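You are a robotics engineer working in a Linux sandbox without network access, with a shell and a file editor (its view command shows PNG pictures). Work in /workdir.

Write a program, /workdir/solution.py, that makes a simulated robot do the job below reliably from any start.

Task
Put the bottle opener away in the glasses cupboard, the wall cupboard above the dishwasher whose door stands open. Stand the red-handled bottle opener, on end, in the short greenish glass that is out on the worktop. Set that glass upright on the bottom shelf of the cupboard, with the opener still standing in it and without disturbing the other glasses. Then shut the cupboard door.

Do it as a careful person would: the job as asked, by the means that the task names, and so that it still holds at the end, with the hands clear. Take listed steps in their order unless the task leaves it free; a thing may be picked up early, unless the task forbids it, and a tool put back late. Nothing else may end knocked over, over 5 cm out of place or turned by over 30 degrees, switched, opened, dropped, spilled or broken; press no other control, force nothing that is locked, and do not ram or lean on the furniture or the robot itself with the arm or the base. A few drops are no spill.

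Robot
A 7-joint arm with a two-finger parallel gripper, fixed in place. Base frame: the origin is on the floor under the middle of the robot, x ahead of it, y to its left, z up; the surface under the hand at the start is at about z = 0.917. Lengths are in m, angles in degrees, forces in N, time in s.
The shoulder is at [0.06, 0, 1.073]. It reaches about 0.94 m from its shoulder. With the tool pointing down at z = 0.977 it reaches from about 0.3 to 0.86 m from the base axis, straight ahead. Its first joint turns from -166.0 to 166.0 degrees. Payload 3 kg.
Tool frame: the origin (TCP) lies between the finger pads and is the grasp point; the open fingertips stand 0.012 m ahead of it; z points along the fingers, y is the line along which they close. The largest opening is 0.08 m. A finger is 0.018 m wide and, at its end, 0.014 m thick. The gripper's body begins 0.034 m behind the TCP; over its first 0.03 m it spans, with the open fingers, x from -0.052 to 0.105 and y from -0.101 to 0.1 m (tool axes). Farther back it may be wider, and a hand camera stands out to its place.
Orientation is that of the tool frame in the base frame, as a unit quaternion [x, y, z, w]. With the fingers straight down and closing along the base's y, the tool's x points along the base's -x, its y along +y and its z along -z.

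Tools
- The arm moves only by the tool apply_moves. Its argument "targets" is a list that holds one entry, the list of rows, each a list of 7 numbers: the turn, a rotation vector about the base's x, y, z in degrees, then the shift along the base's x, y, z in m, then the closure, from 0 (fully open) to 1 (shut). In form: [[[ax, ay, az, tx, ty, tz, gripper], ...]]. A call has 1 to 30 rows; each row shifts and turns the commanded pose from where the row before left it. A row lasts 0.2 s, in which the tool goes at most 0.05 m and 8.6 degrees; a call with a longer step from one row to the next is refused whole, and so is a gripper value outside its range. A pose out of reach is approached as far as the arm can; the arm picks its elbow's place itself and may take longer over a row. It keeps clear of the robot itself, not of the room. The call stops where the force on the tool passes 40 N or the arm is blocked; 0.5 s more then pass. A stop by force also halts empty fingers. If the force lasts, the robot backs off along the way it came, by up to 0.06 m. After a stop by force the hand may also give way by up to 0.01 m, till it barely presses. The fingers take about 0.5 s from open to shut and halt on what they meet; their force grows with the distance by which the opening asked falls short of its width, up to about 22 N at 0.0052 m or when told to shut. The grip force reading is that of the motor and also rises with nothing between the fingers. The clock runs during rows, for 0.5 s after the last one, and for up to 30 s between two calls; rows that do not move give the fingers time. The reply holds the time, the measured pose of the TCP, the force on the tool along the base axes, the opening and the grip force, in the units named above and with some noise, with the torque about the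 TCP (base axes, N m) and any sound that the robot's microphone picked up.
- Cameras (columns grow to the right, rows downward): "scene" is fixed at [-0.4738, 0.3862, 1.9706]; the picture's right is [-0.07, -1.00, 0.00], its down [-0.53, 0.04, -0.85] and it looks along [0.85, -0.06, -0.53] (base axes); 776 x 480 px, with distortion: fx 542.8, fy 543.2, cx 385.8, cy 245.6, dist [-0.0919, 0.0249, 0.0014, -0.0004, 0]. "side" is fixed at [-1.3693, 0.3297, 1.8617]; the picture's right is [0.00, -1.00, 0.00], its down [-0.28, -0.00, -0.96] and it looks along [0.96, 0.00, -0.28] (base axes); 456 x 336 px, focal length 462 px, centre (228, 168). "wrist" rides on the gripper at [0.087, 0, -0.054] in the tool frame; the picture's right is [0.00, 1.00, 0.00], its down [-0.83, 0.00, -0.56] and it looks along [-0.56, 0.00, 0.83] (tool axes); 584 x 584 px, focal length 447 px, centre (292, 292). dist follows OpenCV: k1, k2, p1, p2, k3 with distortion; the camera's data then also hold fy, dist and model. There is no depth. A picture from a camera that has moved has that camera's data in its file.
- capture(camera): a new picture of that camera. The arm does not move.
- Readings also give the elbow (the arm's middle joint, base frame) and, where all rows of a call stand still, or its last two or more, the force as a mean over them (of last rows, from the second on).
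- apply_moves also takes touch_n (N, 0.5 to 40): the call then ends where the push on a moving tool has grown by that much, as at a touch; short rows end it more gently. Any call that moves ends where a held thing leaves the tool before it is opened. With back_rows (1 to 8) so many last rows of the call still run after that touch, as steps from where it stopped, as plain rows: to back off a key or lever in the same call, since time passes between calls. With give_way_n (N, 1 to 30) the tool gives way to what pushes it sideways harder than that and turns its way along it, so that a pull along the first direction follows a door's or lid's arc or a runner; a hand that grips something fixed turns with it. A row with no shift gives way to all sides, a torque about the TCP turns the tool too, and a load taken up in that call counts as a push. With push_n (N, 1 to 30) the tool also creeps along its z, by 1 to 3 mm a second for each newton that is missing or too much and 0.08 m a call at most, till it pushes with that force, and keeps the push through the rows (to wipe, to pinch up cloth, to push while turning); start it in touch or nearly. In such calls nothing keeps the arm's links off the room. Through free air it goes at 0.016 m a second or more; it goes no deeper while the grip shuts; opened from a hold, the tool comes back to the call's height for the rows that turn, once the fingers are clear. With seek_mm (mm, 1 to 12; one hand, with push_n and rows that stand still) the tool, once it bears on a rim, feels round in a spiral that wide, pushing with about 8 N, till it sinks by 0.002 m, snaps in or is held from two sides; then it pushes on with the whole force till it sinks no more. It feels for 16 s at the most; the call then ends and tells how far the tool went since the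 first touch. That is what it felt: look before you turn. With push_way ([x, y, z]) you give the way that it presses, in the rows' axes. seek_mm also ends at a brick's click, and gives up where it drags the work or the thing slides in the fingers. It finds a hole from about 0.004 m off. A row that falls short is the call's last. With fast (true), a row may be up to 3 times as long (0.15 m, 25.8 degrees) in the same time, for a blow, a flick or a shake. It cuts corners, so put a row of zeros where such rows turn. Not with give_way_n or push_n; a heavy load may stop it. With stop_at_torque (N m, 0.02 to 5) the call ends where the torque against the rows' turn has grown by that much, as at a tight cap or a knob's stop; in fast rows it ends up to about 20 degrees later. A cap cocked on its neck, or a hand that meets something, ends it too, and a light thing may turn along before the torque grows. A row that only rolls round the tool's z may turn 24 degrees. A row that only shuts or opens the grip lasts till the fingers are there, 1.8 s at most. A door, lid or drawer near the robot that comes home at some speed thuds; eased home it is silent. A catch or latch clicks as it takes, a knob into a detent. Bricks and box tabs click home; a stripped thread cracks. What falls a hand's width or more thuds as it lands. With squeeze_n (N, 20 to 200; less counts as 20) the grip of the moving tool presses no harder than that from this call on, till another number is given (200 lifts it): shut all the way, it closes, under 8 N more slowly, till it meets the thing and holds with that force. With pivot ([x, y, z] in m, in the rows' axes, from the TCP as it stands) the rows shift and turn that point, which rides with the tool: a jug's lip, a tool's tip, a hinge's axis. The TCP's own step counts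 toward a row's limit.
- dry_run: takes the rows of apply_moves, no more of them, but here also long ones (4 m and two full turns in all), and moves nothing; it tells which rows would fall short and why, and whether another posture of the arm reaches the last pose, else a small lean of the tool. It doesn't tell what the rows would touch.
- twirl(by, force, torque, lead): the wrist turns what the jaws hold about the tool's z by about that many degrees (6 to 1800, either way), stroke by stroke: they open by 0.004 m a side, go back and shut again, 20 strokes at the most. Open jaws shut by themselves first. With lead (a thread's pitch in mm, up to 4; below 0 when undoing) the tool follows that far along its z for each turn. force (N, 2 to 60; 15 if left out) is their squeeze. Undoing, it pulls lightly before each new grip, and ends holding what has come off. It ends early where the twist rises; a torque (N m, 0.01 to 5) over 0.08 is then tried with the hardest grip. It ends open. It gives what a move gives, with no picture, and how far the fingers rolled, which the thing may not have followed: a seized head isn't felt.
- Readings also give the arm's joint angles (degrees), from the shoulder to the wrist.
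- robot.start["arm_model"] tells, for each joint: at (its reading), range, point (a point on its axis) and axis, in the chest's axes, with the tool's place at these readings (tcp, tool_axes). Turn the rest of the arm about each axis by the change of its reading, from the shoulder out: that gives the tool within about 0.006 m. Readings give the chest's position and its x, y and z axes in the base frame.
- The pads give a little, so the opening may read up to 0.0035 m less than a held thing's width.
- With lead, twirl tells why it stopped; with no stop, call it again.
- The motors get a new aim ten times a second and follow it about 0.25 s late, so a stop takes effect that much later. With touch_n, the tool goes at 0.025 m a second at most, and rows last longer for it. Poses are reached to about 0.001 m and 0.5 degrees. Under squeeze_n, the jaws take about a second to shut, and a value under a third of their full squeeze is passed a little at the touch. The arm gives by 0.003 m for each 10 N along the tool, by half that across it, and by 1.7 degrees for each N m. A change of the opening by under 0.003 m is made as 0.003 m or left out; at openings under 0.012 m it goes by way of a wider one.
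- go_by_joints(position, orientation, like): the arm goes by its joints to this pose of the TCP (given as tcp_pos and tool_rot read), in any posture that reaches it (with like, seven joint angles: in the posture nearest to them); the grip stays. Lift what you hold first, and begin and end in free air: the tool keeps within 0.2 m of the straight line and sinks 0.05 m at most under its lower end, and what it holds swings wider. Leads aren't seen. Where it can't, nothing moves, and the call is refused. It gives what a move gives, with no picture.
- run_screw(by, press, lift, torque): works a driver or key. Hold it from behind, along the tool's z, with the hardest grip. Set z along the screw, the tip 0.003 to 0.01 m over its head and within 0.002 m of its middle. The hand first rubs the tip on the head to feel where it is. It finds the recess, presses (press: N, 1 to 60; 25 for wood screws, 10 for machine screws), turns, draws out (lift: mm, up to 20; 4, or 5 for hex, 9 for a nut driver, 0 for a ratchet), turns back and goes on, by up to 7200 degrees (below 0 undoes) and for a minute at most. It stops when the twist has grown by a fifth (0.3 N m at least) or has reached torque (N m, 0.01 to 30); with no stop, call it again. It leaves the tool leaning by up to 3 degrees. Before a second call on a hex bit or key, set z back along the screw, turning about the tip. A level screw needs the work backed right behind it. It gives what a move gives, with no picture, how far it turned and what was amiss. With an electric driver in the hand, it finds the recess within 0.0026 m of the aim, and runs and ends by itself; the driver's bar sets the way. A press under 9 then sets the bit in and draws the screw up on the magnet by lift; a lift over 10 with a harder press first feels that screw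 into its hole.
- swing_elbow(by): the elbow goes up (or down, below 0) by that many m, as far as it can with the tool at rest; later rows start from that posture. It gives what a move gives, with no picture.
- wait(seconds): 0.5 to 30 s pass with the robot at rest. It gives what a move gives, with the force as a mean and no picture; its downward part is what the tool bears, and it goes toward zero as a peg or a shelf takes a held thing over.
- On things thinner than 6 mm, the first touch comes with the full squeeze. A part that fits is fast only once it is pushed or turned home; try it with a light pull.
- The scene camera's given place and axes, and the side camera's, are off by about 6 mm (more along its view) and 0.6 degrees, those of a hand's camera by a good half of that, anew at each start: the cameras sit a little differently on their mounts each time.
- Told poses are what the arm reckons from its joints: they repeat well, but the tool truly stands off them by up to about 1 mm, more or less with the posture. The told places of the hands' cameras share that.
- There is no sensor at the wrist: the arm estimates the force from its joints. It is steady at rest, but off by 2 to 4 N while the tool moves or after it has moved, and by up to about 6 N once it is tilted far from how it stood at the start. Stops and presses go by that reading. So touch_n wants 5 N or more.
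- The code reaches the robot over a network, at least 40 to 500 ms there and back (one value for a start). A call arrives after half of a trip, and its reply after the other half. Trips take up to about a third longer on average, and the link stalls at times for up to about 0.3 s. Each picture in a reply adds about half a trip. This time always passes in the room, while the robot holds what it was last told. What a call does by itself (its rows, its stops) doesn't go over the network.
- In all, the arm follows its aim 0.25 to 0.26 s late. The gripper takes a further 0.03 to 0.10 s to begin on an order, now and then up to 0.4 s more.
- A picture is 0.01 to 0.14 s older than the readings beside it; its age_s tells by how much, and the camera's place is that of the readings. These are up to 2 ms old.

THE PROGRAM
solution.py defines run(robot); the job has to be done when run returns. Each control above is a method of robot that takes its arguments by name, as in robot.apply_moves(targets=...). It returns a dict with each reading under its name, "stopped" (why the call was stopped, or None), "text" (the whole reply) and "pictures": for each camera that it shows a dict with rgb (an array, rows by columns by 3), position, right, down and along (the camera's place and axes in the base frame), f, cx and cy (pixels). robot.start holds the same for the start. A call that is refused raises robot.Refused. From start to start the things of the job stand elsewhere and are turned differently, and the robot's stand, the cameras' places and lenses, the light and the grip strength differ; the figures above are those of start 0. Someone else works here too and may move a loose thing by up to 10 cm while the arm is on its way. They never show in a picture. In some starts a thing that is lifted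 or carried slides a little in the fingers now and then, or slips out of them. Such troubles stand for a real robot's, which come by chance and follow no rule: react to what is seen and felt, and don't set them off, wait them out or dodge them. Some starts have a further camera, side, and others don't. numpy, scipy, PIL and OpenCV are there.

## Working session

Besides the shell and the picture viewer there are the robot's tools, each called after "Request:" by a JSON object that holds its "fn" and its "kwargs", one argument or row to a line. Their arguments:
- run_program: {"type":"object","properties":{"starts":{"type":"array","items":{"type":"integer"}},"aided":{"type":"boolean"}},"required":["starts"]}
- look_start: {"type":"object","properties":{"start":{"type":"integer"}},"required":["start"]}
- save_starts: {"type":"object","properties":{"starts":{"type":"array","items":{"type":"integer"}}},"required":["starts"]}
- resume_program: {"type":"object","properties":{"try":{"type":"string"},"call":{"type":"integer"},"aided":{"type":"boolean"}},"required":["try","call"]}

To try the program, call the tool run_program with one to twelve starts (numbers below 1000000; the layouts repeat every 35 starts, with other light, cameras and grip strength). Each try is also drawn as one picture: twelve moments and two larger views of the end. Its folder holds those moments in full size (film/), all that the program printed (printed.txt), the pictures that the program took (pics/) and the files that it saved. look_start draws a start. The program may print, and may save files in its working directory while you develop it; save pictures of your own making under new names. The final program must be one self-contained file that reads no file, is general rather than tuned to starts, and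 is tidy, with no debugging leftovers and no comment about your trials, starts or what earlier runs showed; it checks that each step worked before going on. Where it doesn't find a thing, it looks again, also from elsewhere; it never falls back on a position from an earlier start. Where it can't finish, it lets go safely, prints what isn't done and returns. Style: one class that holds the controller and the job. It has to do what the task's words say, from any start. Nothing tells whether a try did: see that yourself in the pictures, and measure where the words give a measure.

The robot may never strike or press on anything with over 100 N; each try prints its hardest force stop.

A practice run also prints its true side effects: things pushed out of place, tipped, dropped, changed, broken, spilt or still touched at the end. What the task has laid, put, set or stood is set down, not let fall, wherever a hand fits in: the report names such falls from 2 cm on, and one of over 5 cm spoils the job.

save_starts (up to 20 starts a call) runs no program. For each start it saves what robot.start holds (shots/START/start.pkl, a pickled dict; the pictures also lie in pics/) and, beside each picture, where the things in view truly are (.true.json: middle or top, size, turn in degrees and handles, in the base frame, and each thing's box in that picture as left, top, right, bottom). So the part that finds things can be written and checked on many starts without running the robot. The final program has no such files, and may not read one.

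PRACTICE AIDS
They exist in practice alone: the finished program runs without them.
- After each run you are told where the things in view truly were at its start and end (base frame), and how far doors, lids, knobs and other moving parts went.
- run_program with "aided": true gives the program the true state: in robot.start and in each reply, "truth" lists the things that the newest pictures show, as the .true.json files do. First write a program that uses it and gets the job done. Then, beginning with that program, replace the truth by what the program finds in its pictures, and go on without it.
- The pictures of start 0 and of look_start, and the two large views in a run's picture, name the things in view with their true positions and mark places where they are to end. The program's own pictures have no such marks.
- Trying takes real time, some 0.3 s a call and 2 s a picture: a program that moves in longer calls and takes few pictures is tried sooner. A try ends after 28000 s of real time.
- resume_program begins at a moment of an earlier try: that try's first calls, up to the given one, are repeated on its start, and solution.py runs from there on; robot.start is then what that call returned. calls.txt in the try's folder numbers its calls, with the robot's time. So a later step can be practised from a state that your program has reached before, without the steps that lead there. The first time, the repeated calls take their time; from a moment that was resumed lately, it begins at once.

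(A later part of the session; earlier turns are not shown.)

View /workdir/runs/031_start372/film.png

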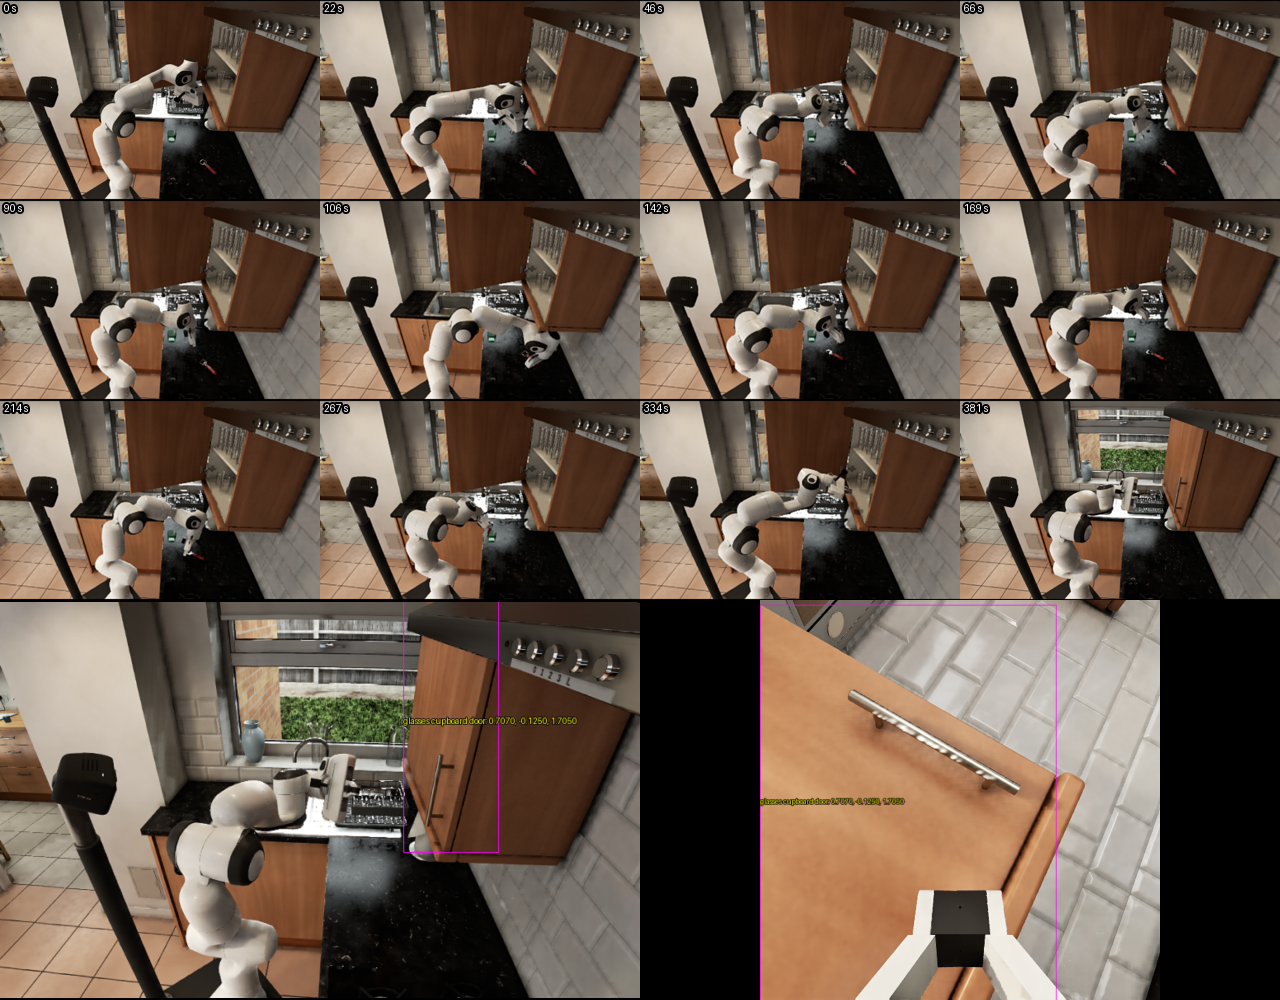

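View /workdir/runs/031_start362/film.png

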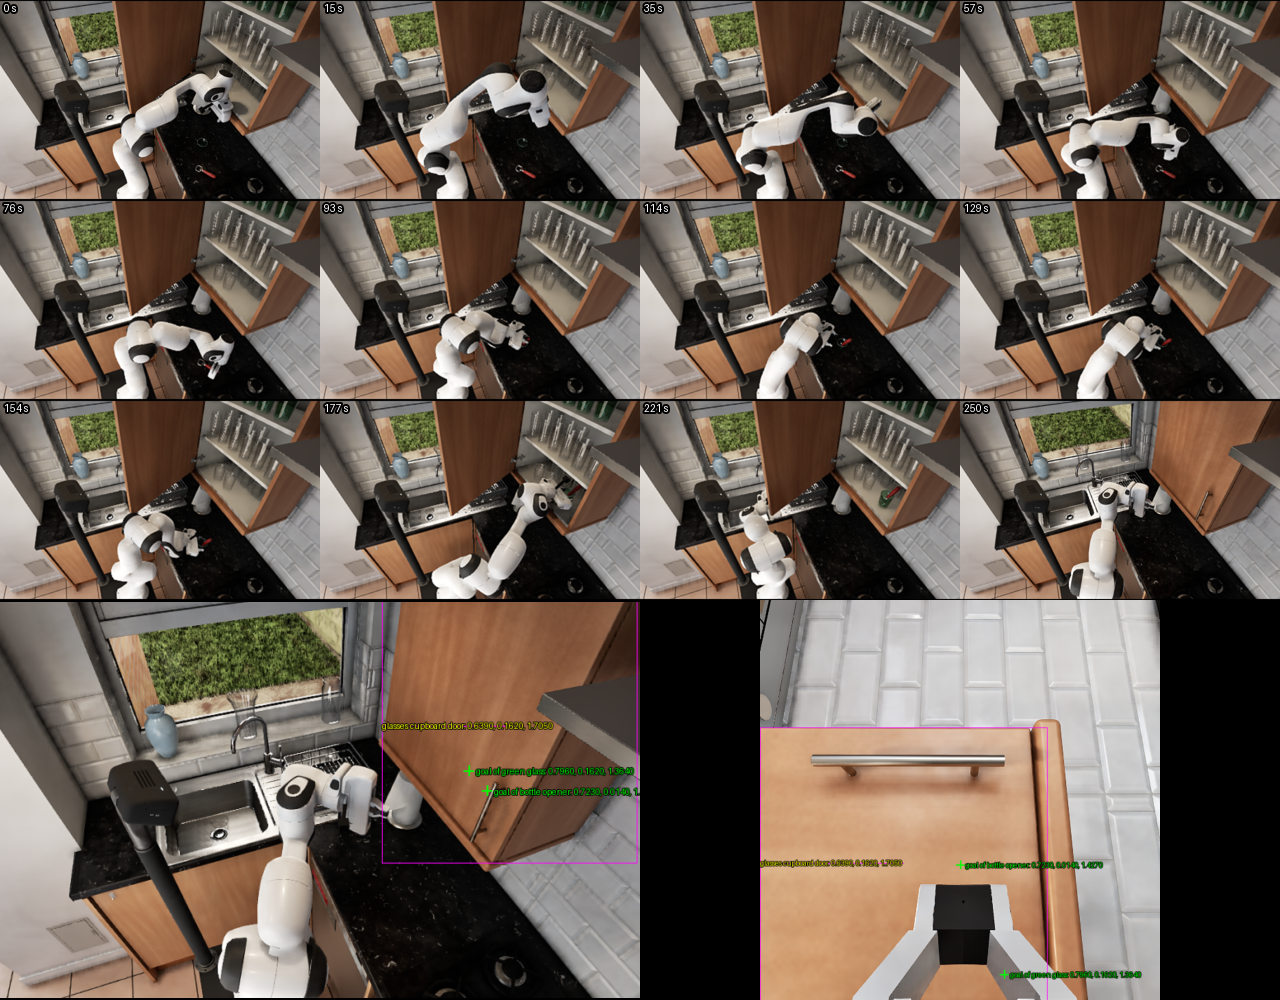

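Request:
{"fn": "run_program", "kwargs": {
  "starts": [374,375,376,377,378,379,380,381,382,383,384]
}}

```text
start 374: the program ran to its end; ended at 321 s after 145 calls; force stops 0; side effects: none; picture: runs/032_start374/film.png
truly, at the start (base frame, m): bottle opener middle [0.455, 0.245, 0.922], turned -66.0 degrees; green glass middle [0.696, 0.387, 0.95], turned 87.0 degrees; glasses cupboard door middle [0.378, 0.511, 1.705], turned to 62.0 degrees (shut 0.0, open 105.0); front left burner cap middle [0.515, -0.12, 0.94], turned -90.0 degrees; tall glass middle [0.722, 0.142, 1.67], turned -99.0 degrees; front left pan support middle [0.515, -0.12, 0.938], turned -90.0 degrees; water glass middle [0.725, 0.399, 1.412], turned -75.0 degrees; back left burner cap middle [0.755, -0.095, 0.94], turned -90.0 degrees; back left pan support middle [0.755, -0.095, 0.938], turned -90.0 degrees; tall glass middle [0.72, 0.227, 1.67], turned -88.0 degrees
truly, at the end (base frame, m): glasses cupboard door middle [0.639, 0.362, 1.705], turned to -0.0 degrees (shut 0.0, open 105.0)
truly, parts that move: glasses cupboard door turns from 0 (shut) to 105 (open) degrees: 62 at the start, -0 to 62 on the way, -0 at the end; gas hob front left knob turns from 0 (shut) to 160 (open) degrees: 0 at the start, 0 to 0 on the way, 0 at the end
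Setback: the fingers missed the opener.
Setback: the opener did not come to rest in the glass.
Done: the glass stands in the shut cupboard with the opener in it.

start 375: the program ran to its end; ended at 224 s after 95 calls; force stops 0; side effects: none; picture: runs/032_start375/film.png
truly, at the start (base frame, m): bottle opener middle [0.207, -0.427, 0.922], turned -57.0 degrees; green glass middle [0.537, -0.427, 0.95], turned -169.0 degrees; glasses cupboard door middle [0.611, -0.278, 1.705], turned to 62.0 degrees (shut 0.0, open 105.0)
truly, at the end (base frame, m): bottle opener middle [0.299, -0.634, 1.435], turned 70.0 degrees; green glass middle [0.302, -0.622, 1.404], turned -179.0 degrees; glasses cupboard door middle [0.462, -0.539, 1.705], turned to -0.0 degrees (shut 0.0, open 105.0); tall glass middle [0.327, -0.62, 1.67], turned -178.0 degrees; tall glass middle [0.42, -0.621, 1.67], turned -171.0 degrees; tall glass middle [0.242, -0.622, 1.67], turned 171.0 degrees
truly, parts that move: glasses cupboard door turns from 0 (shut) to 105 (open) degrees: 62 at the start, -0 to 62 on the way, -0 at the end; gas hob front left knob turns from 0 (shut) to 160 (open) degrees: 0 at the start, 0 to 0 on the way, 0 at the end; oven temperature knob turns from 0 (shut) to 260 (open) degrees: 0 at the start, 0 to 0 on the way, 0 at the end; gas hob back left knob turns from 0 (shut) to 160 (open) degrees: 0 at the start, 0 to 0 on the way, 0 at the end
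Setback: what was held has slipped out.
Done: the glass stands in the shut cupboard with the opener in it.

start 376: the program ran to its end; ended at 307 s after 142 calls; force stops 0; side effects: none; picture: runs/032_start376/film.png
truly, at the start (base frame, m): bottle opener middle [0.496, 0.079, 0.922], turned 179.0 degrees; green glass middle [0.585, 0.173, 0.95], turned -69.0 degrees; glasses cupboard bottom shelf top [0.846, 0.212, 1.364], turned -90.0 degrees; glasses cupboard door middle [0.428, 0.361, 1.705], turned to 62.0 degrees (shut 0.0, open 105.0); water glass middle [0.775, 0.201, 1.412], turned -75.0 degrees; water glass middle [0.77, 0.298, 1.412], turned -82.0 degrees; water glass middle [0.9, 0.089, 1.412], turned -90.0 degrees; water glass middle [0.9, 0.189, 1.412], turned -90.0 degrees; water glass middle [0.9, 0.289, 1.412], turned -90.0 degrees; tall glass middle [0.77, 0.077, 1.67], turned -88.0 degrees; tall glass middle [0.771, 0.17, 1.67], turned -81.0 degrees; tall glass middle [0.772, -0.008, 1.67], turned -99.0 degrees; tall glass middle [0.772, 0.265, 1.67], turned -89.0 degrees
truly, at the end (base frame, m): bottle opener middle [0.79, 0.043, 1.435], turned 174.0 degrees; green glass middle [0.777, 0.044, 1.404], turned -60.0 degrees; glasses cupboard bottom shelf top [0.846, 0.212, 1.364], turned -90.0 degrees; glasses cupboard door middle [0.689, 0.212, 1.705], turned to -0.0 degrees (shut 0.0, open 105.0); water glass middle [0.775, 0.201, 1.412], turned -75.0 degrees; water glass middle [0.77, 0.298, 1.412], turned -82.0 degrees; tall glass middle [0.77, 0.077, 1.67], turned -88.0 degrees; tall glass middle [0.771, 0.17, 1.67], turned -81.0 degrees; tall glass middle [0.772, -0.008, 1.67], turned -99.0 degrees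; tall glass middle [0.772, 0.265, 1.67], turned -89.0 degrees; water glass middle [0.9, 0.189, 1.412], turned -90.0 degrees
truly, parts that move: glasses cupboard door turns from 0 (shut) to 105 (open) degrees: 62 at the start, -0 to 62 on the way, -0 at the end; left grease filter turns from 0 (shut) to 70 (open) degrees: 0.2 at the start, 0.2 to 0.2 on the way, 0.2 at the end; gas hob front left knob turns from 0 (shut) to 160 (open) degrees: 0 at the start, 0 to 0 on the way, 0 at the end; right grease filter turns from 0 (shut) to 70 (open) degrees: 0.2 at the start, 0.2 to 0.2 on the way, 0.2 at the end
Setback: what was held has slipped out.
Setback: what was held has slipped out.
Done: the glass stands in the shut cupboard with the opener in it.

start 377: the program ran to its end; ended at 216 s after 88 calls; force stops 0; side effects: none; picture: runs/032_start377/film.png
truly, at the start (base frame, m): bottle opener middle [0.601, 0.117, 0.922], turned -38.0 degrees; green glass middle [0.719, 0.382, 0.95], turned -134.0 degrees; glasses cupboard bottom shelf top [0.946, 0.212, 1.364], turned -90.0 degrees; glasses cupboard door middle [0.528, 0.361, 1.705], turned to 62.0 degrees (shut 0.0, open 105.0); front left burner cap middle [0.665, -0.27, 0.94], turned -90.0 degrees; front left pan support middle [0.665, -0.27, 0.938], turned -90.0 degrees
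truly, at the end (base frame, m): bottle opener middle [0.879, 0.065, 1.435], turned -111.0 degrees; green glass middle [0.875, 0.053, 1.404], turned -163.0 degrees; glasses cupboard bottom shelf top [0.946, 0.212, 1.364], turned -90.0 degrees; glasses cupboard door middle [0.789, 0.212, 1.705], turned to -0.0 degrees (shut 0.0, open 105.0); tall glass middle [0.871, 0.17, 1.67], turned -81.0 degrees; tall glass middle [0.87, 0.077, 1.67], turned -88.0 degrees; tall glass middle [0.872, 0.265, 1.67], turned -89.0 degrees; tall glass middle [0.872, -0.008, 1.67], turned -99.0 degrees; water glass middle [1.0, 0.194, 1.412], turned -90.0 degrees; tall glass middle [0.872, 0.361, 1.67], turned -90.0 degrees; water glass middle [1.0, 0.294, 1.412], turned -90.0 degrees; tall glass middle [0.96, 0.19, 1.67], turned -99.0 degrees
truly, parts that move: glasses cupboard door turns from 0 (shut) to 105 (open) degrees: 62 at the start, -0 to 62 on the way, -0 at the end; oven function knob turns from 0 (shut) to 180 (open) degrees: 0 at the start, 0 to 0 on the way, 0 at the end; tap spout turns from 0 (shut) to 100 (open) degrees: 0 at the start, 0 to 0 on the way, 0 at the end
Done: the glass stands in the shut cupboard with the opener in it.

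start 378: the program ran to its end; ended at 181 s after 78 calls; force stops 0; side effects: none; picture: runs/032_start378/film.png
truly, at the start (base frame, m): bottle opener middle [0.631, -0.183, 0.922], turned 109.0 degrees; green glass middle [0.684, 0.011, 0.95], turned -72.0 degrees; glasses cupboard door middle [0.629, 0.164, 1.705], turned to 62.0 degrees (shut 0.0, open 105.0); water glass middle [0.795, -0.16, 1.412], turned -120.0 degrees; water glass middle [0.859, -0.088, 1.412], turned -127.0 degrees; tall glass middle [0.736, -0.212, 1.67], turned -126.0 degrees; tall glass middle [0.804, -0.146, 1.67], turned -134.0 degrees; tall glass middle [0.67, -0.277, 1.67], turned -133.0 degrees
truly, at the end (base frame, m): bottle opener middle [0.663, -0.308, 1.436], turned 141.0 degrees; green glass middle [0.654, -0.299, 1.404], turned -77.0 degrees; glasses cupboard door middle [0.707, -0.125, 1.705], turned to -0.0 degrees (shut 0.0, open 105.0); tall glass middle [0.67, -0.277, 1.67], turned -133.0 degrees; tall glass middle [0.736, -0.212, 1.67], turned -126.0 degrees; tall glass middle [0.611, -0.339, 1.67], turned -144.0 degrees
truly, parts that move: glasses cupboard door turns from 0 (shut) to 105 (open) degrees: 62 at the start, -0 to 62 on the way, -0 at the end
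Done: the glass stands in the shut cupboard with the opener in it.

start 379: the program ran to its end; ended at 247 s after 97 calls; force stops 0; side effects: none; picture: runs/032_start379/film.png
truly, at the start (base frame, m): bottle opener middle [0.647, -0.319, 0.922], turned -57.0 degrees; green glass middle [0.734, -0.127, 0.95], turned -141.0 degrees; glasses cupboard door middle [0.7, 0.235, 1.705], turned to 62.0 degrees (shut 0.0, open 105.0); water glass middle [0.905, -0.226, 1.412], turned -135.0 degrees; tall glass middle [0.74, -0.207, 1.67], turned -133.0 degrees; tall glass middle [0.682, -0.268, 1.67], turned -144.0 degrees; tall glass middle [0.807, -0.142, 1.67], turned -126.0 degrees
truly, at the end (base frame, m): glasses cupboard door middle [0.778, -0.055, 1.705], turned to -0.0 degrees (shut 0.0, open 105.0)
truly, parts that move: glasses cupboard door turns from 0 (shut) to 105 (open) degrees: 62 at the start, -0 to 62 on the way, -0 at the end; dishwasher start button slides from 0 (shut) to 3 (open) mm: -0 at the start, -0 to -0 on the way, -0 at the end; dishwasher programme button slides from 0 (shut) to 3 (open) mm: -0 at the start, -0 to -0 on the way, -0 at the end; oven function knob turns from 0 (shut) to 180 (open) degrees: 0 at the start, 0 to 0 on the way, 0 at the end
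Setback: what was held has slipped out.
Done: the glass stands in the shut cupboard with the opener in it.

start 380: the program ran to its end; ended at 192 s after 82 calls; force stops 0; side effects: none; picture: runs/032_start380/film.png
truly, at the start (base frame, m): bottle opener middle [0.509, -0.051, 0.922], turned -140.0 degrees; green glass middle [0.689, -0.242, 0.95], turned -61.0 degrees; glasses cupboard bottom shelf top [0.818, -0.307, 1.364], turned -135.0 degrees; glasses cupboard door middle [0.629, 0.094, 1.705], turned to 62.0 degrees (shut 0.0, open 105.0); water glass middle [0.793, -0.233, 1.412], turned -120.0 degrees; water glass middle [0.857, -0.161, 1.412], turned -127.0 degrees; water glass middle [0.872, -0.33, 1.412], turned -135.0 degrees; water glass middle [0.943, -0.26, 1.412], turned -135.0 degrees; tall glass middle [0.736, -0.283, 1.67], turned -126.0 degrees; tall glass middle [0.67, -0.348, 1.67], turned -133.0 degrees; tall glass middle [0.804, -0.217, 1.67], turned -134.0 degrees
truly, at the end (base frame, m): bottle opener middle [0.665, -0.38, 1.435], turned 132.0 degrees; green glass middle [0.656, -0.371, 1.404], turned -48.0 degrees; glasses cupboard door middle [0.707, -0.196, 1.705], turned to -0.0 degrees (shut 0.0, open 105.0); water glass middle [0.793, -0.233, 1.412], turned -120.0 degrees; water glass middle [0.857, -0.161, 1.412], turned -127.0 degrees; tall glass middle [0.67, -0.348, 1.67], turned -133.0 degrees; tall glass middle [0.736, -0.283, 1.67], turned -126.0 degrees
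truly, parts that move: glasses cupboard door turns from 0 (shut) to 105 (open) degrees: 62 at the start, -0 to 62 on the way, -0 at the end
Done: the glass stands in the shut cupboard with the opener in it.

start 381: the program ran to its end; ended at 288 s after 115 calls; force stops 0; side effects: none; picture: runs/032_start381/film.png
truly, at the start (base frame, m): bottle opener middle [0.684, -0.39, 0.922], turned 112.0 degrees; green glass middle [0.531, -0.173, 0.95], turned -129.0 degrees; glasses cupboard door middle [0.629, 0.023, 1.705], turned to 62.0 degrees (shut 0.0, open 105.0); water glass middle [0.826, -0.27, 1.412], turned -120.0 degrees; water glass middle [0.891, -0.198, 1.412], turned -127.0 degrees; tall glass middle [0.736, -0.354, 1.67], turned -126.0 degrees; tall glass middle [0.67, -0.419, 1.67], turned -133.0 degrees
truly, at the end (base frame, m): bottle opener middle [0.664, -0.447, 1.435], turned 155.0 degrees; green glass middle [0.652, -0.442, 1.404], turned -98.0 degrees; glasses cupboard door middle [0.707, -0.267, 1.705], turned to -0.0 degrees (shut 0.0, open 105.0); water glass middle [0.826, -0.27, 1.412], turned -120.0 degrees; water glass middle [0.891, -0.198, 1.412], turned -127.0 degrees; tall glass middle [0.804, -0.288, 1.67], turned -134.0 degrees; tall glass middle [0.872, -0.22, 1.67], turned -135.0 degrees
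truly, parts that move: glasses cupboard door turns from 0 (shut) to 105 (open) degrees: 62 at the start, -0 to 62 on the way, -0 at the end; gas hob front left knob turns from 0 (shut) to 160 (open) degrees: 0 at the start, 0 to 0 on the way, 0 at the end; gas hob back left knob turns from 0 (shut) to 160 (open) degrees: 0 at the start, 0 to 0 on the way, 0 at the end; gas hob back right knob turns from 0 (shut) to 160 (open) degrees: 0 at the start, 0 to 0 on the way, 0 at the end; gas hob front right knob turns from 0 (shut) to 160 (open) degrees: 0 at the start, 0 to 0 on the way, 0 at the end; tap spout turns from 0 (shut) to 100 (open) degrees: 0 at the start, 0 to 0 on the way, 0 at the end
Setback: what was held has slipped out.
Done: the glass stands in the shut cupboard with the opener in it.

start 382: the program ran to its end; ended at 182 s after 77 calls; force stops 0; side effects: none; picture: runs/032_start382/film.png
truly, at the start (base frame, m): bottle opener middle [0.512, 0.177, 0.922], turned 59.0 degrees; green glass middle [0.564, 0.465, 0.95], turned 114.0 degrees; glasses cupboard door middle [0.278, 0.511, 1.705], turned to 62.0 degrees (shut 0.0, open 105.0); front left burner cap middle [0.415, -0.12, 0.94], turned -90.0 degrees; front left pan support middle [0.415, -0.12, 0.938], turned -90.0 degrees; water glass middle [0.62, 0.429, 1.412], turned -82.0 degrees; back left burner cap middle [0.655, -0.095, 0.94], turned -90.0 degrees
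truly, at the end (base frame, m): bottle opener middle [0.64, 0.207, 1.435], turned -154.0 degrees; green glass middle [0.629, 0.201, 1.404], turned 127.0 degrees; glasses cupboard door middle [0.539, 0.362, 1.705], turned to -0.0 degrees (shut 0.0, open 105.0); water glass middle [0.62, 0.429, 1.412], turned -82.0 degrees; tall glass middle [0.622, 0.415, 1.67], turned -89.0 degrees
truly, parts that move: glasses cupboard door turns from 0 (shut) to 105 (open) degrees: 62 at the start, -0 to 62 on the way, -0 at the end; left grease filter turns from 0 (shut) to 70 (open) degrees: 0.2 at the start, 0.2 to 0.2 on the way, 0.2 at the end; oven function knob turns from 0 (shut) to 180 (open) degrees: 0 at the start, 0 to 0 on the way, 0 at the end
Done: the glass stands in the shut cupboard with the opener in it.

start 383: the program ran to its end; ended at 184 s after 79 calls; force stops 0; side effects: none; picture: runs/032_start383/film.png
truly, at the start (base frame, m): bottle opener middle [0.492, 0.2, 0.922], turned -42.0 degrees; green glass middle [0.543, 0.363, 0.95], turned -47.0 degrees; glasses cupboard door middle [0.378, 0.411, 1.705], turned to 62.0 degrees (shut 0.0, open 105.0); tall glass middle [0.722, 0.042, 1.67], turned -99.0 degrees; front left burner cap middle [0.515, -0.22, 0.94], turned -90.0 degrees; front left pan support middle [0.515, -0.22, 0.938], turned -90.0 degrees; back left burner cap middle [0.755, -0.195, 0.94], turned -90.0 degrees
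truly, at the end (base frame, m): bottle opener middle [0.736, 0.102, 1.435], turned 171.0 degrees; green glass middle [0.724, 0.104, 1.404], turned -63.0 degrees; glasses cupboard door middle [0.639, 0.262, 1.705], turned to -0.0 degrees (shut 0.0, open 105.0); tall glass middle [0.722, 0.042, 1.67], turned -99.0 degrees
truly, parts that move: glasses cupboard door turns from 0 (shut) to 105 (open) degrees: 62 at the start, -0 to 62 on the way, -0 at the end; left grease filter turns from 0 (shut) to 70 (open) degrees: 0.2 at the start, 0.2 to 0.2 on the way, 0.2 at the end; dishwasher start button slides from 0 (shut) to 3 (open) mm: -0 at the start, -0 to -0 on the way, -0 at the end; dishwasher programme button slides from 0 (shut) to 3 (open) mm: -0 at the start, -0 to -0 on the way, -0 at the end; oven function knob turns from 0 (shut) to 180 (open) degrees: 0 at the start, 0 to 0 on the way, 0 at the end
Done: the glass stands in the shut cupboard with the opener in it.

start 384: the program ran to its end; ended at 261 s after 109 calls; force stops 0; side effects: none; picture: runs/032_start384/film.png
truly, at the start (base frame, m): bottle opener middle [0.704, 0.287, 0.922], turned 175.0 degrees; green glass middle [0.732, 0.049, 0.95], turned 113.0 degrees; glasses cupboard bottom shelf top [0.996, 0.262, 1.364], turned -90.0 degrees; glasses cupboard door middle [0.578, 0.411, 1.705], turned to 62.0 degrees (shut 0.0, open 105.0); front left burner cap middle [0.715, -0.22, 0.94], turned -90.0 degrees; front left pan support middle [0.715, -0.22, 0.938], turned -90.0 degrees
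truly, at the end (base frame, m): bottle opener middle [0.938, 0.101, 1.435], turned 169.0 degrees; green glass middle [0.926, 0.103, 1.404], turned 146.0 degrees; glasses cupboard bottom shelf top [0.996, 0.262, 1.364], turned -90.0 degrees; glasses cupboard door middle [0.839, 0.262, 1.705], turned to -0.0 degrees (shut 0.0, open 105.0); tall glass middle [0.92, 0.127, 1.67], turned -88.0 degrees; tall glass middle [0.921, 0.22, 1.67], turned -81.0 degrees; tall glass middle [0.922, 0.315, 1.67], turned -89.0 degrees; water glass middle [0.968, 0.402, 1.412], turned -75.0 degrees
truly, parts that move: glasses cupboard door turns from 0 (shut) to 105 (open) degrees: 62 at the start, -0 to 62 on the way, -0 at the end; left grease filter turns from 0 (shut) to 70 (open) degrees: 0.2 at the start, 0.2 to 0.2 on the way, 0.2 at the end
Done: the glass stands in the shut cupboard with the opener in it.
```

```bash
cd /workdir && md5sum solution.py && cat shelf_sheet.py && python shelf_sheet.py sheet_032.png runs/032_start* && ls runs/032_start374/pics | tail -12 && ls runs/032_start379/pics | tail -12 && grep -H Setback runs/03[012]_start*/printed.txt
```

```text
9581f4b8f724d61bd43cd0bc1dff6650  solution.py
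import sys, glob, json, os
import numpy as np, cv2
out=[]
for run in sys.argv[2:]:
    pics=sorted(glob.glob(run+'/pics/*_wrist.png'))
    # last picture taken from above shelf height, looking down
    pick=None
    for p in pics:
        d=json.load(open(p[:-4]+'.json'))
        d=d.get('camera',d)
        if d['position'][2]>1.42 and d['along'][2]<-0.3: pick=p
    im=cv2.imread(pick or pics[-2])
    im=cv2.resize(im,(400,400),interpolation=cv2.INTER_AREA)
    cv2.putText(im,os.path.basename(run)+' '+os.path.basename(pick or '?')[:3],(5,20),0,0.6,(0,255,255),2)
    out.append(im)
while len(out)%4: out.append(np.zeros_like(out[0]))
cv2.imwrite(sys.argv[1],np.vstack([np.hstack(out[i:i+4]) for i in range(0,len(out),4)]))
142_wrist.json
142_wrist.png
146_wrist.json
146_wrist.png
148_wrist.json
148_wrist.png
150_wrist.json
150_wrist.png
157_wrist.json
157_wrist.png
174_wrist.json
174_wrist.png
092_wrist.json
092_wrist.png
096_wrist.json
096_wrist.png
098_wrist.json
098_wrist.png
101_wrist.json
101_wrist.png
108_wrist.json
108_wrist.png
124_wrist.json
124_wrist.png
runs/030_start354/printed.txt:Setback: what was held has slipped out.
runs/030_start355/printed.txt:Setback: what was held has slipped out.
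runs/030_start356/printed.txt:Setback: the fingers missed the opener.
runs/031_start362/printed.txt:Setback: there is no room for the arm.
runs/031_start368/printed.txt:Setback: what was held has slipped out.
runs/031_start372/printed.txt:Setback: what was held has slipped out.
runs/031_start372/printed.txt:Setback: what was held has slipped out.
runs/031_start372/printed.txt:Setback: what was held has slipped out.
runs/032_start374/printed.txt:Setback: the fingers missed the opener.
runs/032_start374/printed.txt:Setback: the opener did not come to rest in the glass.
runs/032_start375/printed.txt:Setback: what was held has slipped out.
runs/032_start376/printed.txt:Setback: what was held has slipped out.
runs/032_start376/printed.txt:Setback: what was held has slipped out.
runs/032_start379/printed.txt:Setback: what was held has slipped out.
runs/032_start381/printed.txt:Setback: what was held has slipped out.
```

View /workdir/runs/032_start374/film.png

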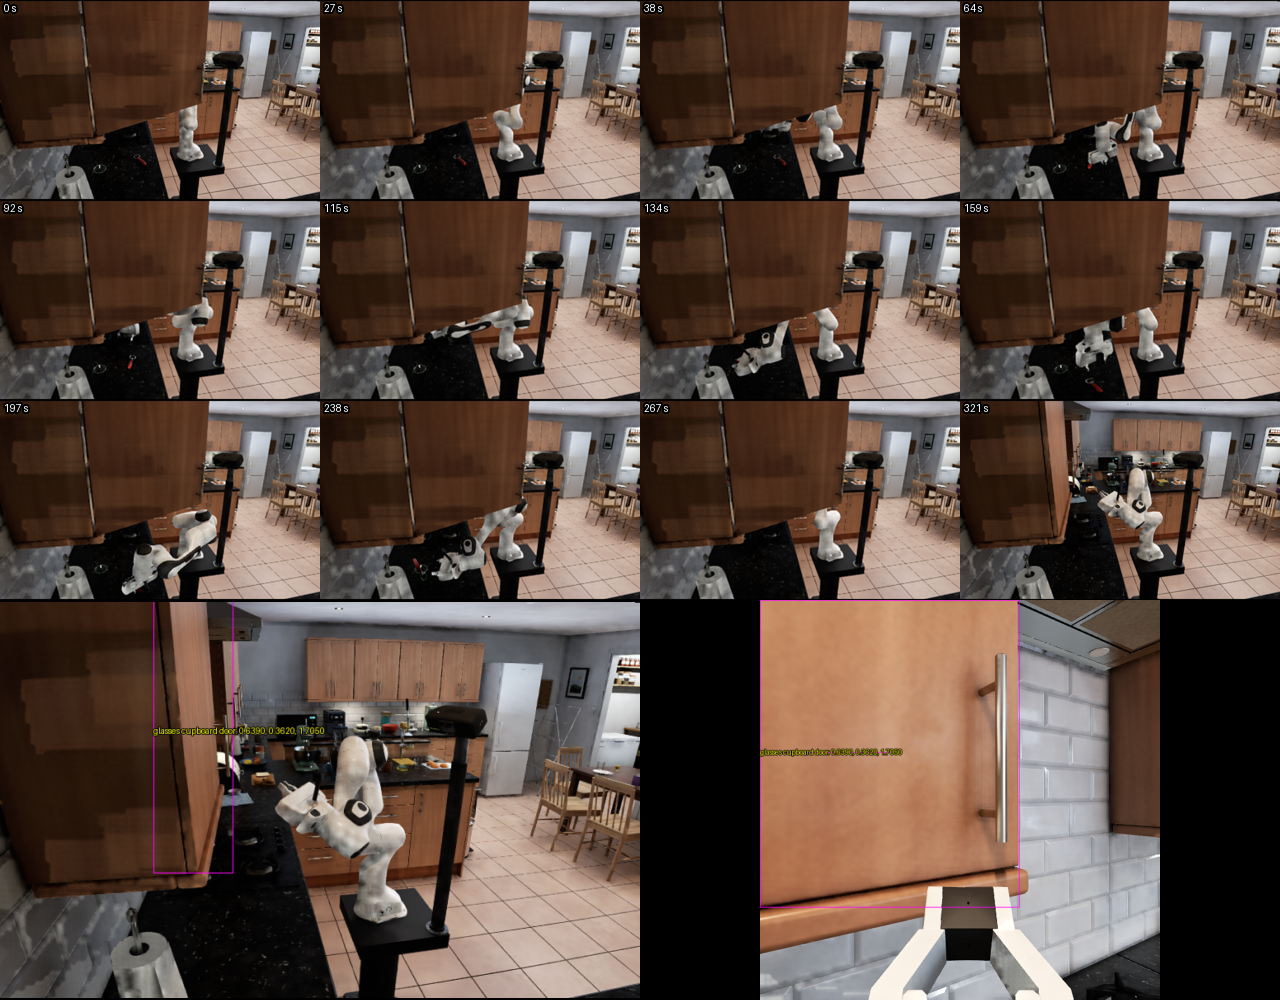

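View /workdir/runs/032_start379/film.png

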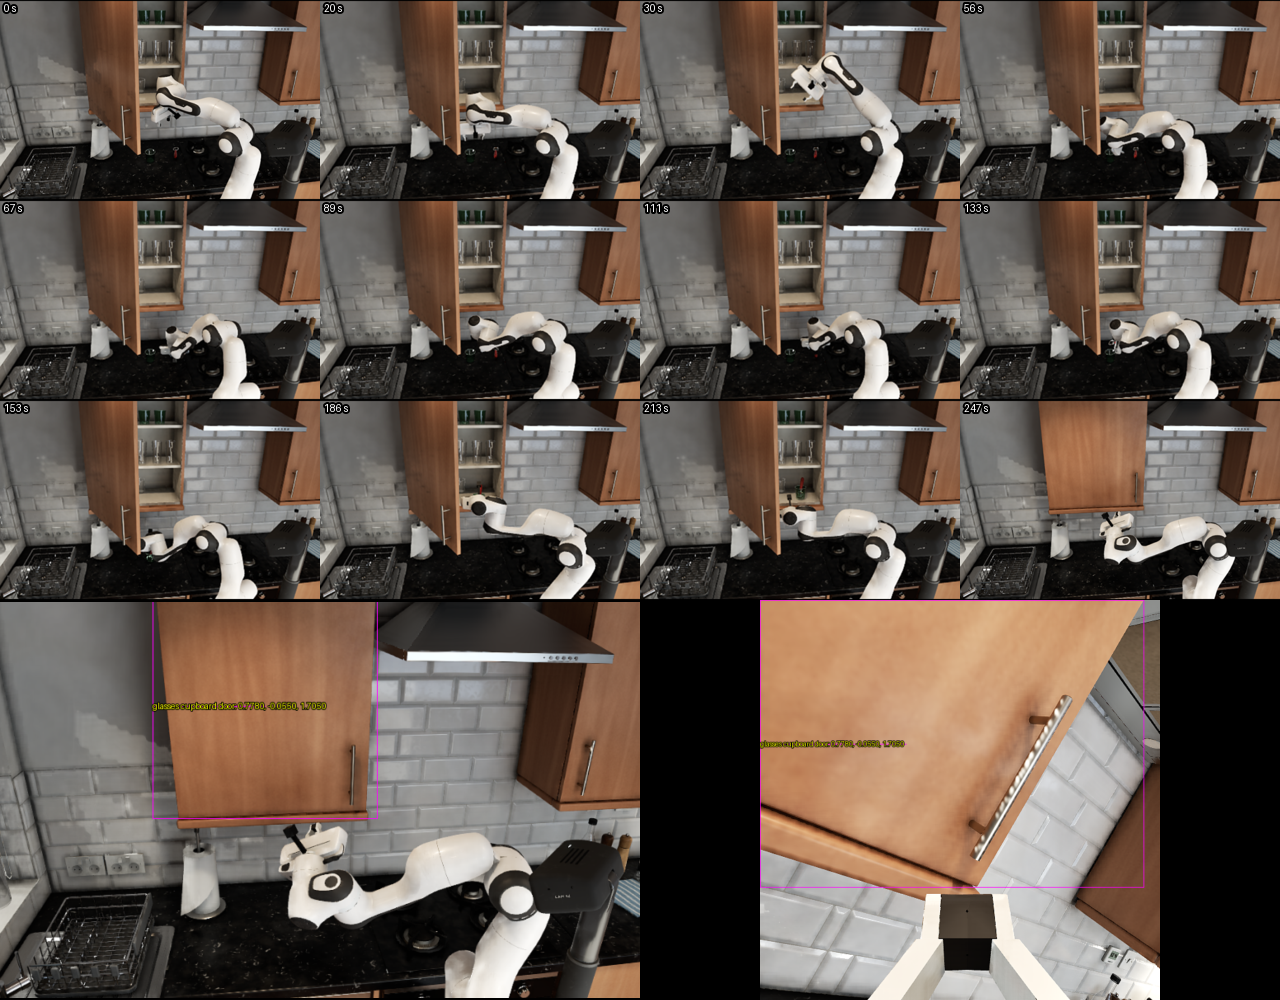

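View /workdir/sheet_032.png

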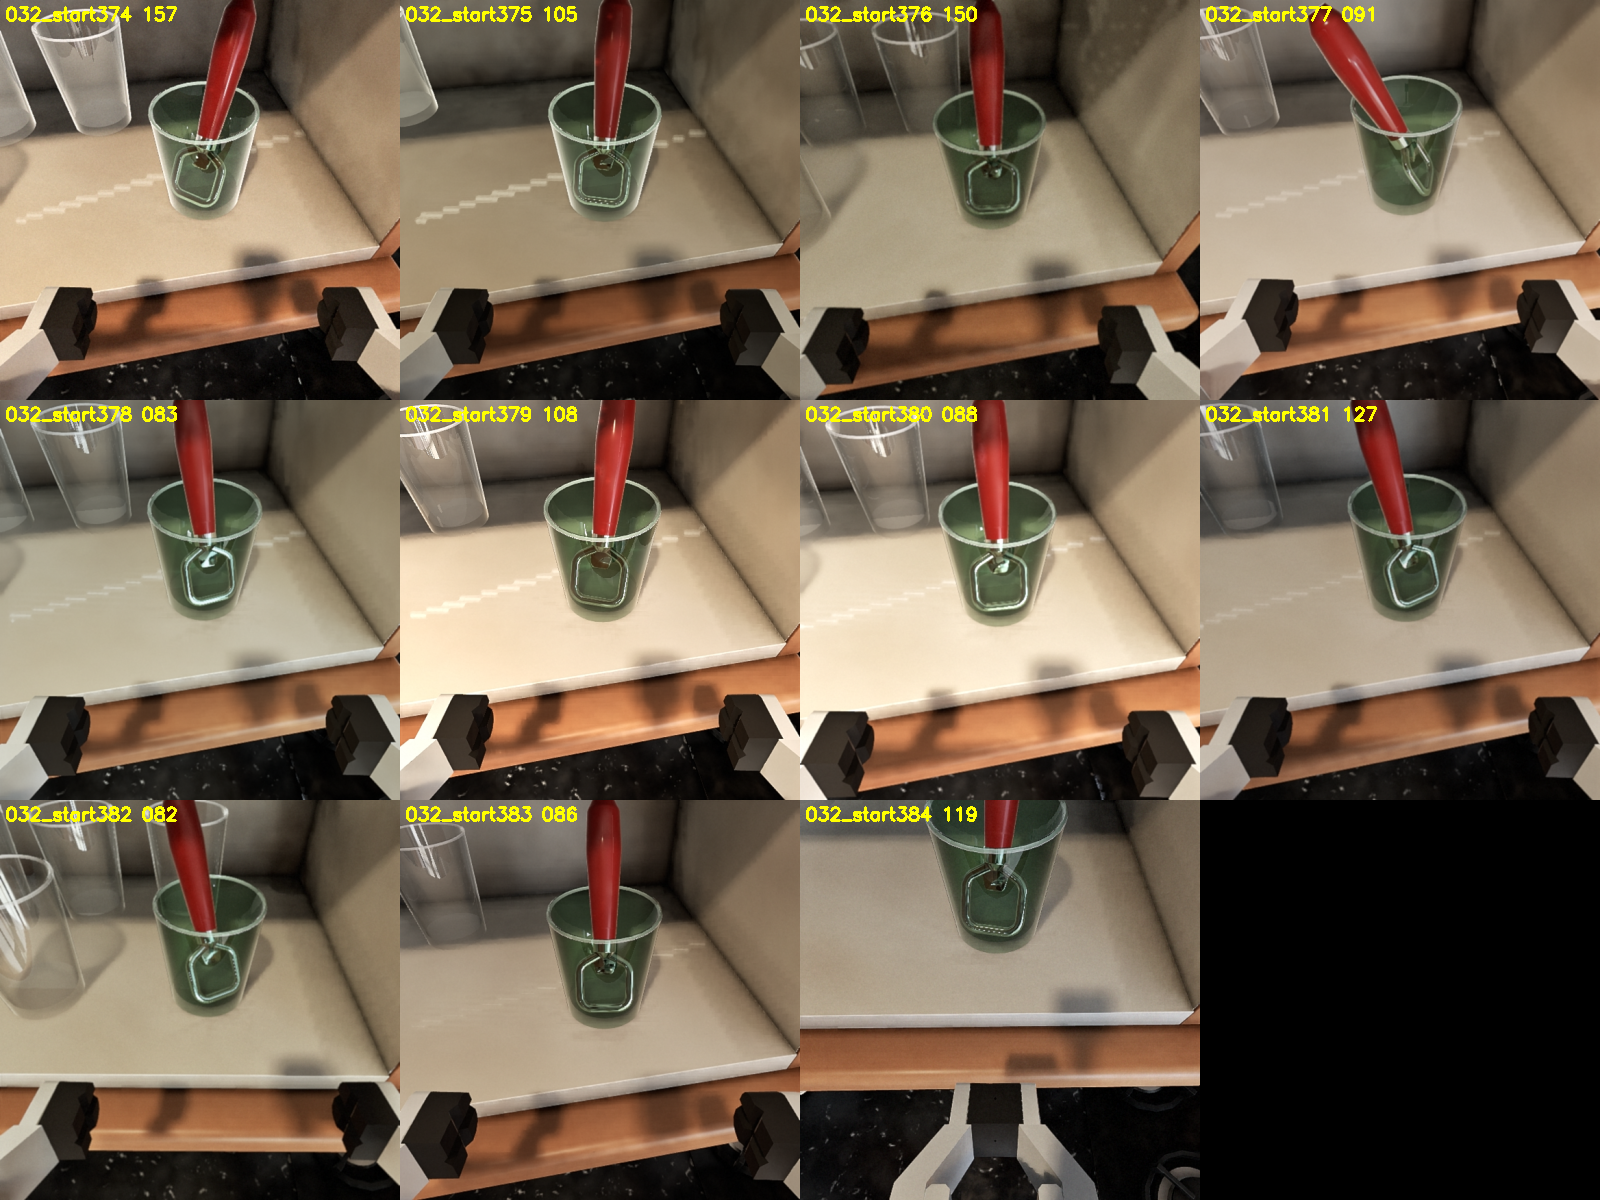

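```bash
cd /workdir && cut -c1-170 runs/032_start374/calls.txt | sed -n 1,110p; ls runs/032_start374/pics/*.png | xargs -n1 basename | tr '\n' ' '
```

```text
1 1.2 s apply_moves
2 1.2 s capture
3 2.6 s apply_moves
4 2.6 s capture
5 4.8 s apply_moves
6 13.0 s apply_moves
7 13.1 s capture
8 16.5 s go_by_joints
9 17.6 s go_by_joints
10 18.9 s go_by_joints
11 20.3 s go_by_joints
12 22.5 s apply_moves
13 22.5 s capture
14 27.1 s apply_moves
15 28.6 s go_by_joints
16 28.6 s capture
17 31.4 s go_by_joints
18 33.1 s go_by_joints
19 33.1 s capture
20 35.8 s go_by_joints
21 38.0 s apply_moves
22 38.0 s capture
23 38.3 s capture
24 52.0 s apply_moves
25 53.9 s go_by_joints
26 55.8 s go_by_joints
27 55.9 s capture
28 57.0 s apply_moves
29 58.0 s apply_moves
30 60.8 s apply_moves
31 62.3 s apply_moves
32 64.3 s apply_moves
33 66.8 s apply_moves
34 66.8 s capture
35 70.3 s apply_moves
36 72.3 s go_by_joints
37 73.6 s go_by_joints
38 73.7 s capture
39 74.0 s capture
40 86.6 s apply_moves
41 88.0 s go_by_joints
42 89.6 s go_by_joints
43 90.8 s go_by_joints
44 92.3 s go_by_joints
45 94.5 s apply_moves
46 96.7 s apply_moves
47 96.7 s capture
48 97.9 s apply_moves
49 98.9 s apply_moves
50 101.6 s apply_moves
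51 103.2 s apply_moves
52 105.1 s apply_moves
53 107.9 s apply_moves
54 115.2 s go_by_joints
55 117.7 s apply_moves
56 119.0 s go_by_joints
57 120.7 s go_by_joints
58 122.4 s go_by_joints
59 124.3 s go_by_joints
60 124.3 s capture
61 124.6 s capture
62 127.0 s apply_moves
63 128.0 s apply_moves
64 133.9 s apply_moves
65 136.1 s apply_moves
66 141.7 s apply_moves
67 143.3 s go_by_joints
68 145.0 s go_by_joints
69 146.2 s apply_moves
70 149.3 s apply_moves
71 151.0 s apply_moves
72 152.2 s apply_moves
73 154.5 s apply_moves
74 156.1 s apply_moves
75 156.1 s capture
76 158.8 s apply_moves
77 161.1 s go_by_joints
78 161.1 s capture
79 161.4 s capture
80 162.6 s apply_moves
81 167.4 s apply_moves
82 169.3 s go_by_joints
83 171.2 s go_by_joints
84 171.2 s capture
85 185.2 s go_by_joints
86 186.7 s go_by_joints
87 188.1 s go_by_joints
88 189.2 s go_by_joints
89 190.2 s go_by_joints
90 192.3 s apply_moves
91 192.4 s capture
92 193.5 s apply_moves
93 194.3 s apply_moves
94 197.0 s apply_moves
95 198.6 s apply_moves
96 200.5 s apply_moves
97 203.3 s apply_moves
98 208.6 s go_by_joints
99 210.0 s go_by_joints
100 211.5 s go_by_joints
101 213.4 s go_by_joints
102 214.4 s go_by_joints
103 215.6 s go_by_joints
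104 215.7 s capture
105 216.0 s capture
106 218.4 s apply_moves
107 219.3 s apply_moves
108 225.0 s apply_moves
109 227.8 s apply_moves
110 229.9 s apply_moves
000_scene.png 000_wrist.png 002_wrist.png 004_wrist.png 008_wrist.png 015_wrist.png 019_wrist.png 023_wrist.png 026_wrist.png 027_wrist.png 033_wrist.png 042_wrist.png 047_wrist.png 048_wrist.png 058_wrist.png 075_wrist.png 076_wrist.png 093_wrist.png 097_wrist.png 098_wrist.png 104_wrist.png 112_wrist.png 127_wrist.png 128_wrist.png 135_wrist.png 138_wrist.png 140_wrist.png 142_wrist.png 146_wrist.png 148_wrist.png 150_wrist.png 157_wrist.png 174_wrist.png 
```

```bash
cd /workdir && ls src && grep -n "    def " solution.py
```

```text
10_model.py
20_view.py
30_fine.py
40_motion.py
45_find.py
50_job.py
90_dev.py
90_exp.py
288:    def corner(u, v):
552:    def match(patch, lean, tilt, off):
570:    def match(patch, x, z, angle):
591:    def __init__(self, robot):
619:    def posture(self):
623:    def tool(self):
629:    def hand(self):
636:    def room(self, *left_out):
658:    def note_door(self, angle, doubt):
664:    def gaps(self, postures, solids, extra):
675:    def clearance(self, postures, solids, extra):
678:    def guard(self, ends, solids, extra, margin, slope=0.0):
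683:        def spare(postures):
687:        def safe(postures):
694:    def strain(self, postures, gap):
702:    def crowding(self, x, y, *left_out):
707:    def solve(self, postures, goals, hold="pose", rounds=8):
729:    def carry_on(self, postures, goals):
736:    def track(self, poses):
743:    def postures_for(self, goals, hold="pose", count=8000):
752:    def travel(self, a, b):
755:    def choose(self, legs, costs, what):
776:    def trace(self, postures, which, cost, stations, hold, stride):
806:    def route(self, goals):
813:        def clear(a, b):
830:    def grow_trees(self, ends, clear):
834:        def extend(tree, target):
853:    def shorten(self, way, clear):
869:    def command(self, name, **arguments):
884:    def steps_through(self, poses, pace):
894:    def has_room(self, steps, gap=0.0):
899:    def sweep(self, poses, pace, touch=None):
916:    def glide(self, goal, pace=0.015, touch=None):
919:    def jump(self, posture):
925:    def follow(self, way):
946:    def reach(self, postures):
955:    def go(self, legs, costs, what):
960:    def creep(self, goal):
967:    def set_fingers(self, *closures):
973:    def set_down(self, pose, beyond):
982:    def release(self):
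989:    def ease_off(self, shift):
994:    def draw_back(self, distance, rise):
1000:    def shot(self, picture):
1006:    def picture(self):
1011:    def look_at(self, point, distance, dips, azimuths=range(0, 360, 15)):
1020:    def look_round(self, near):
1036:    def turn_hand(self):
1040:    def calibrate_camera(self):
1056:    def find_kitchen_roughly(self):
1071:    def survey(self):
1078:            def errors(x, y, yaw):
1097:    def guess_door(self):
1105:    def find_door(self):
1123:    def see_glass(self, picture, near, span):
1134:    def find_glass(self):
1141:    def find_opener(self):
1151:    def check_grip(self):
1157:    def home_in(self, plan, find, what):
1169:    def plan_pick(self):
1181:    def pick_opener(self):
1199:    def lay_opener(self):
1219:    def stand_opener(self, side):
1227:        def plan():
1240:        def look():
1255:    def shelf_spots(self, room):
1260:        def space(x, y):
1272:    def plan_carry(self):
1306:    def shelve_glass(self):
1331:    def take_glass(self, like):
1343:    def leave_glass(self):
1351:    def check_glass(self, foot):
1363:    def return_glass(self):
1370:    def move_glass(self):
1375:        def plan():
1387:    def make_room(self):
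1397:    def check_shelf(self):
1407:    def push_glass_in(self):
1425:    def push_door(self):
1431:        def station(angle, off=0.016):
1458:    def shut_door(self):
1470:    def go_on(self):
1504:    def let_go(self):
1521:    def work(self):
```

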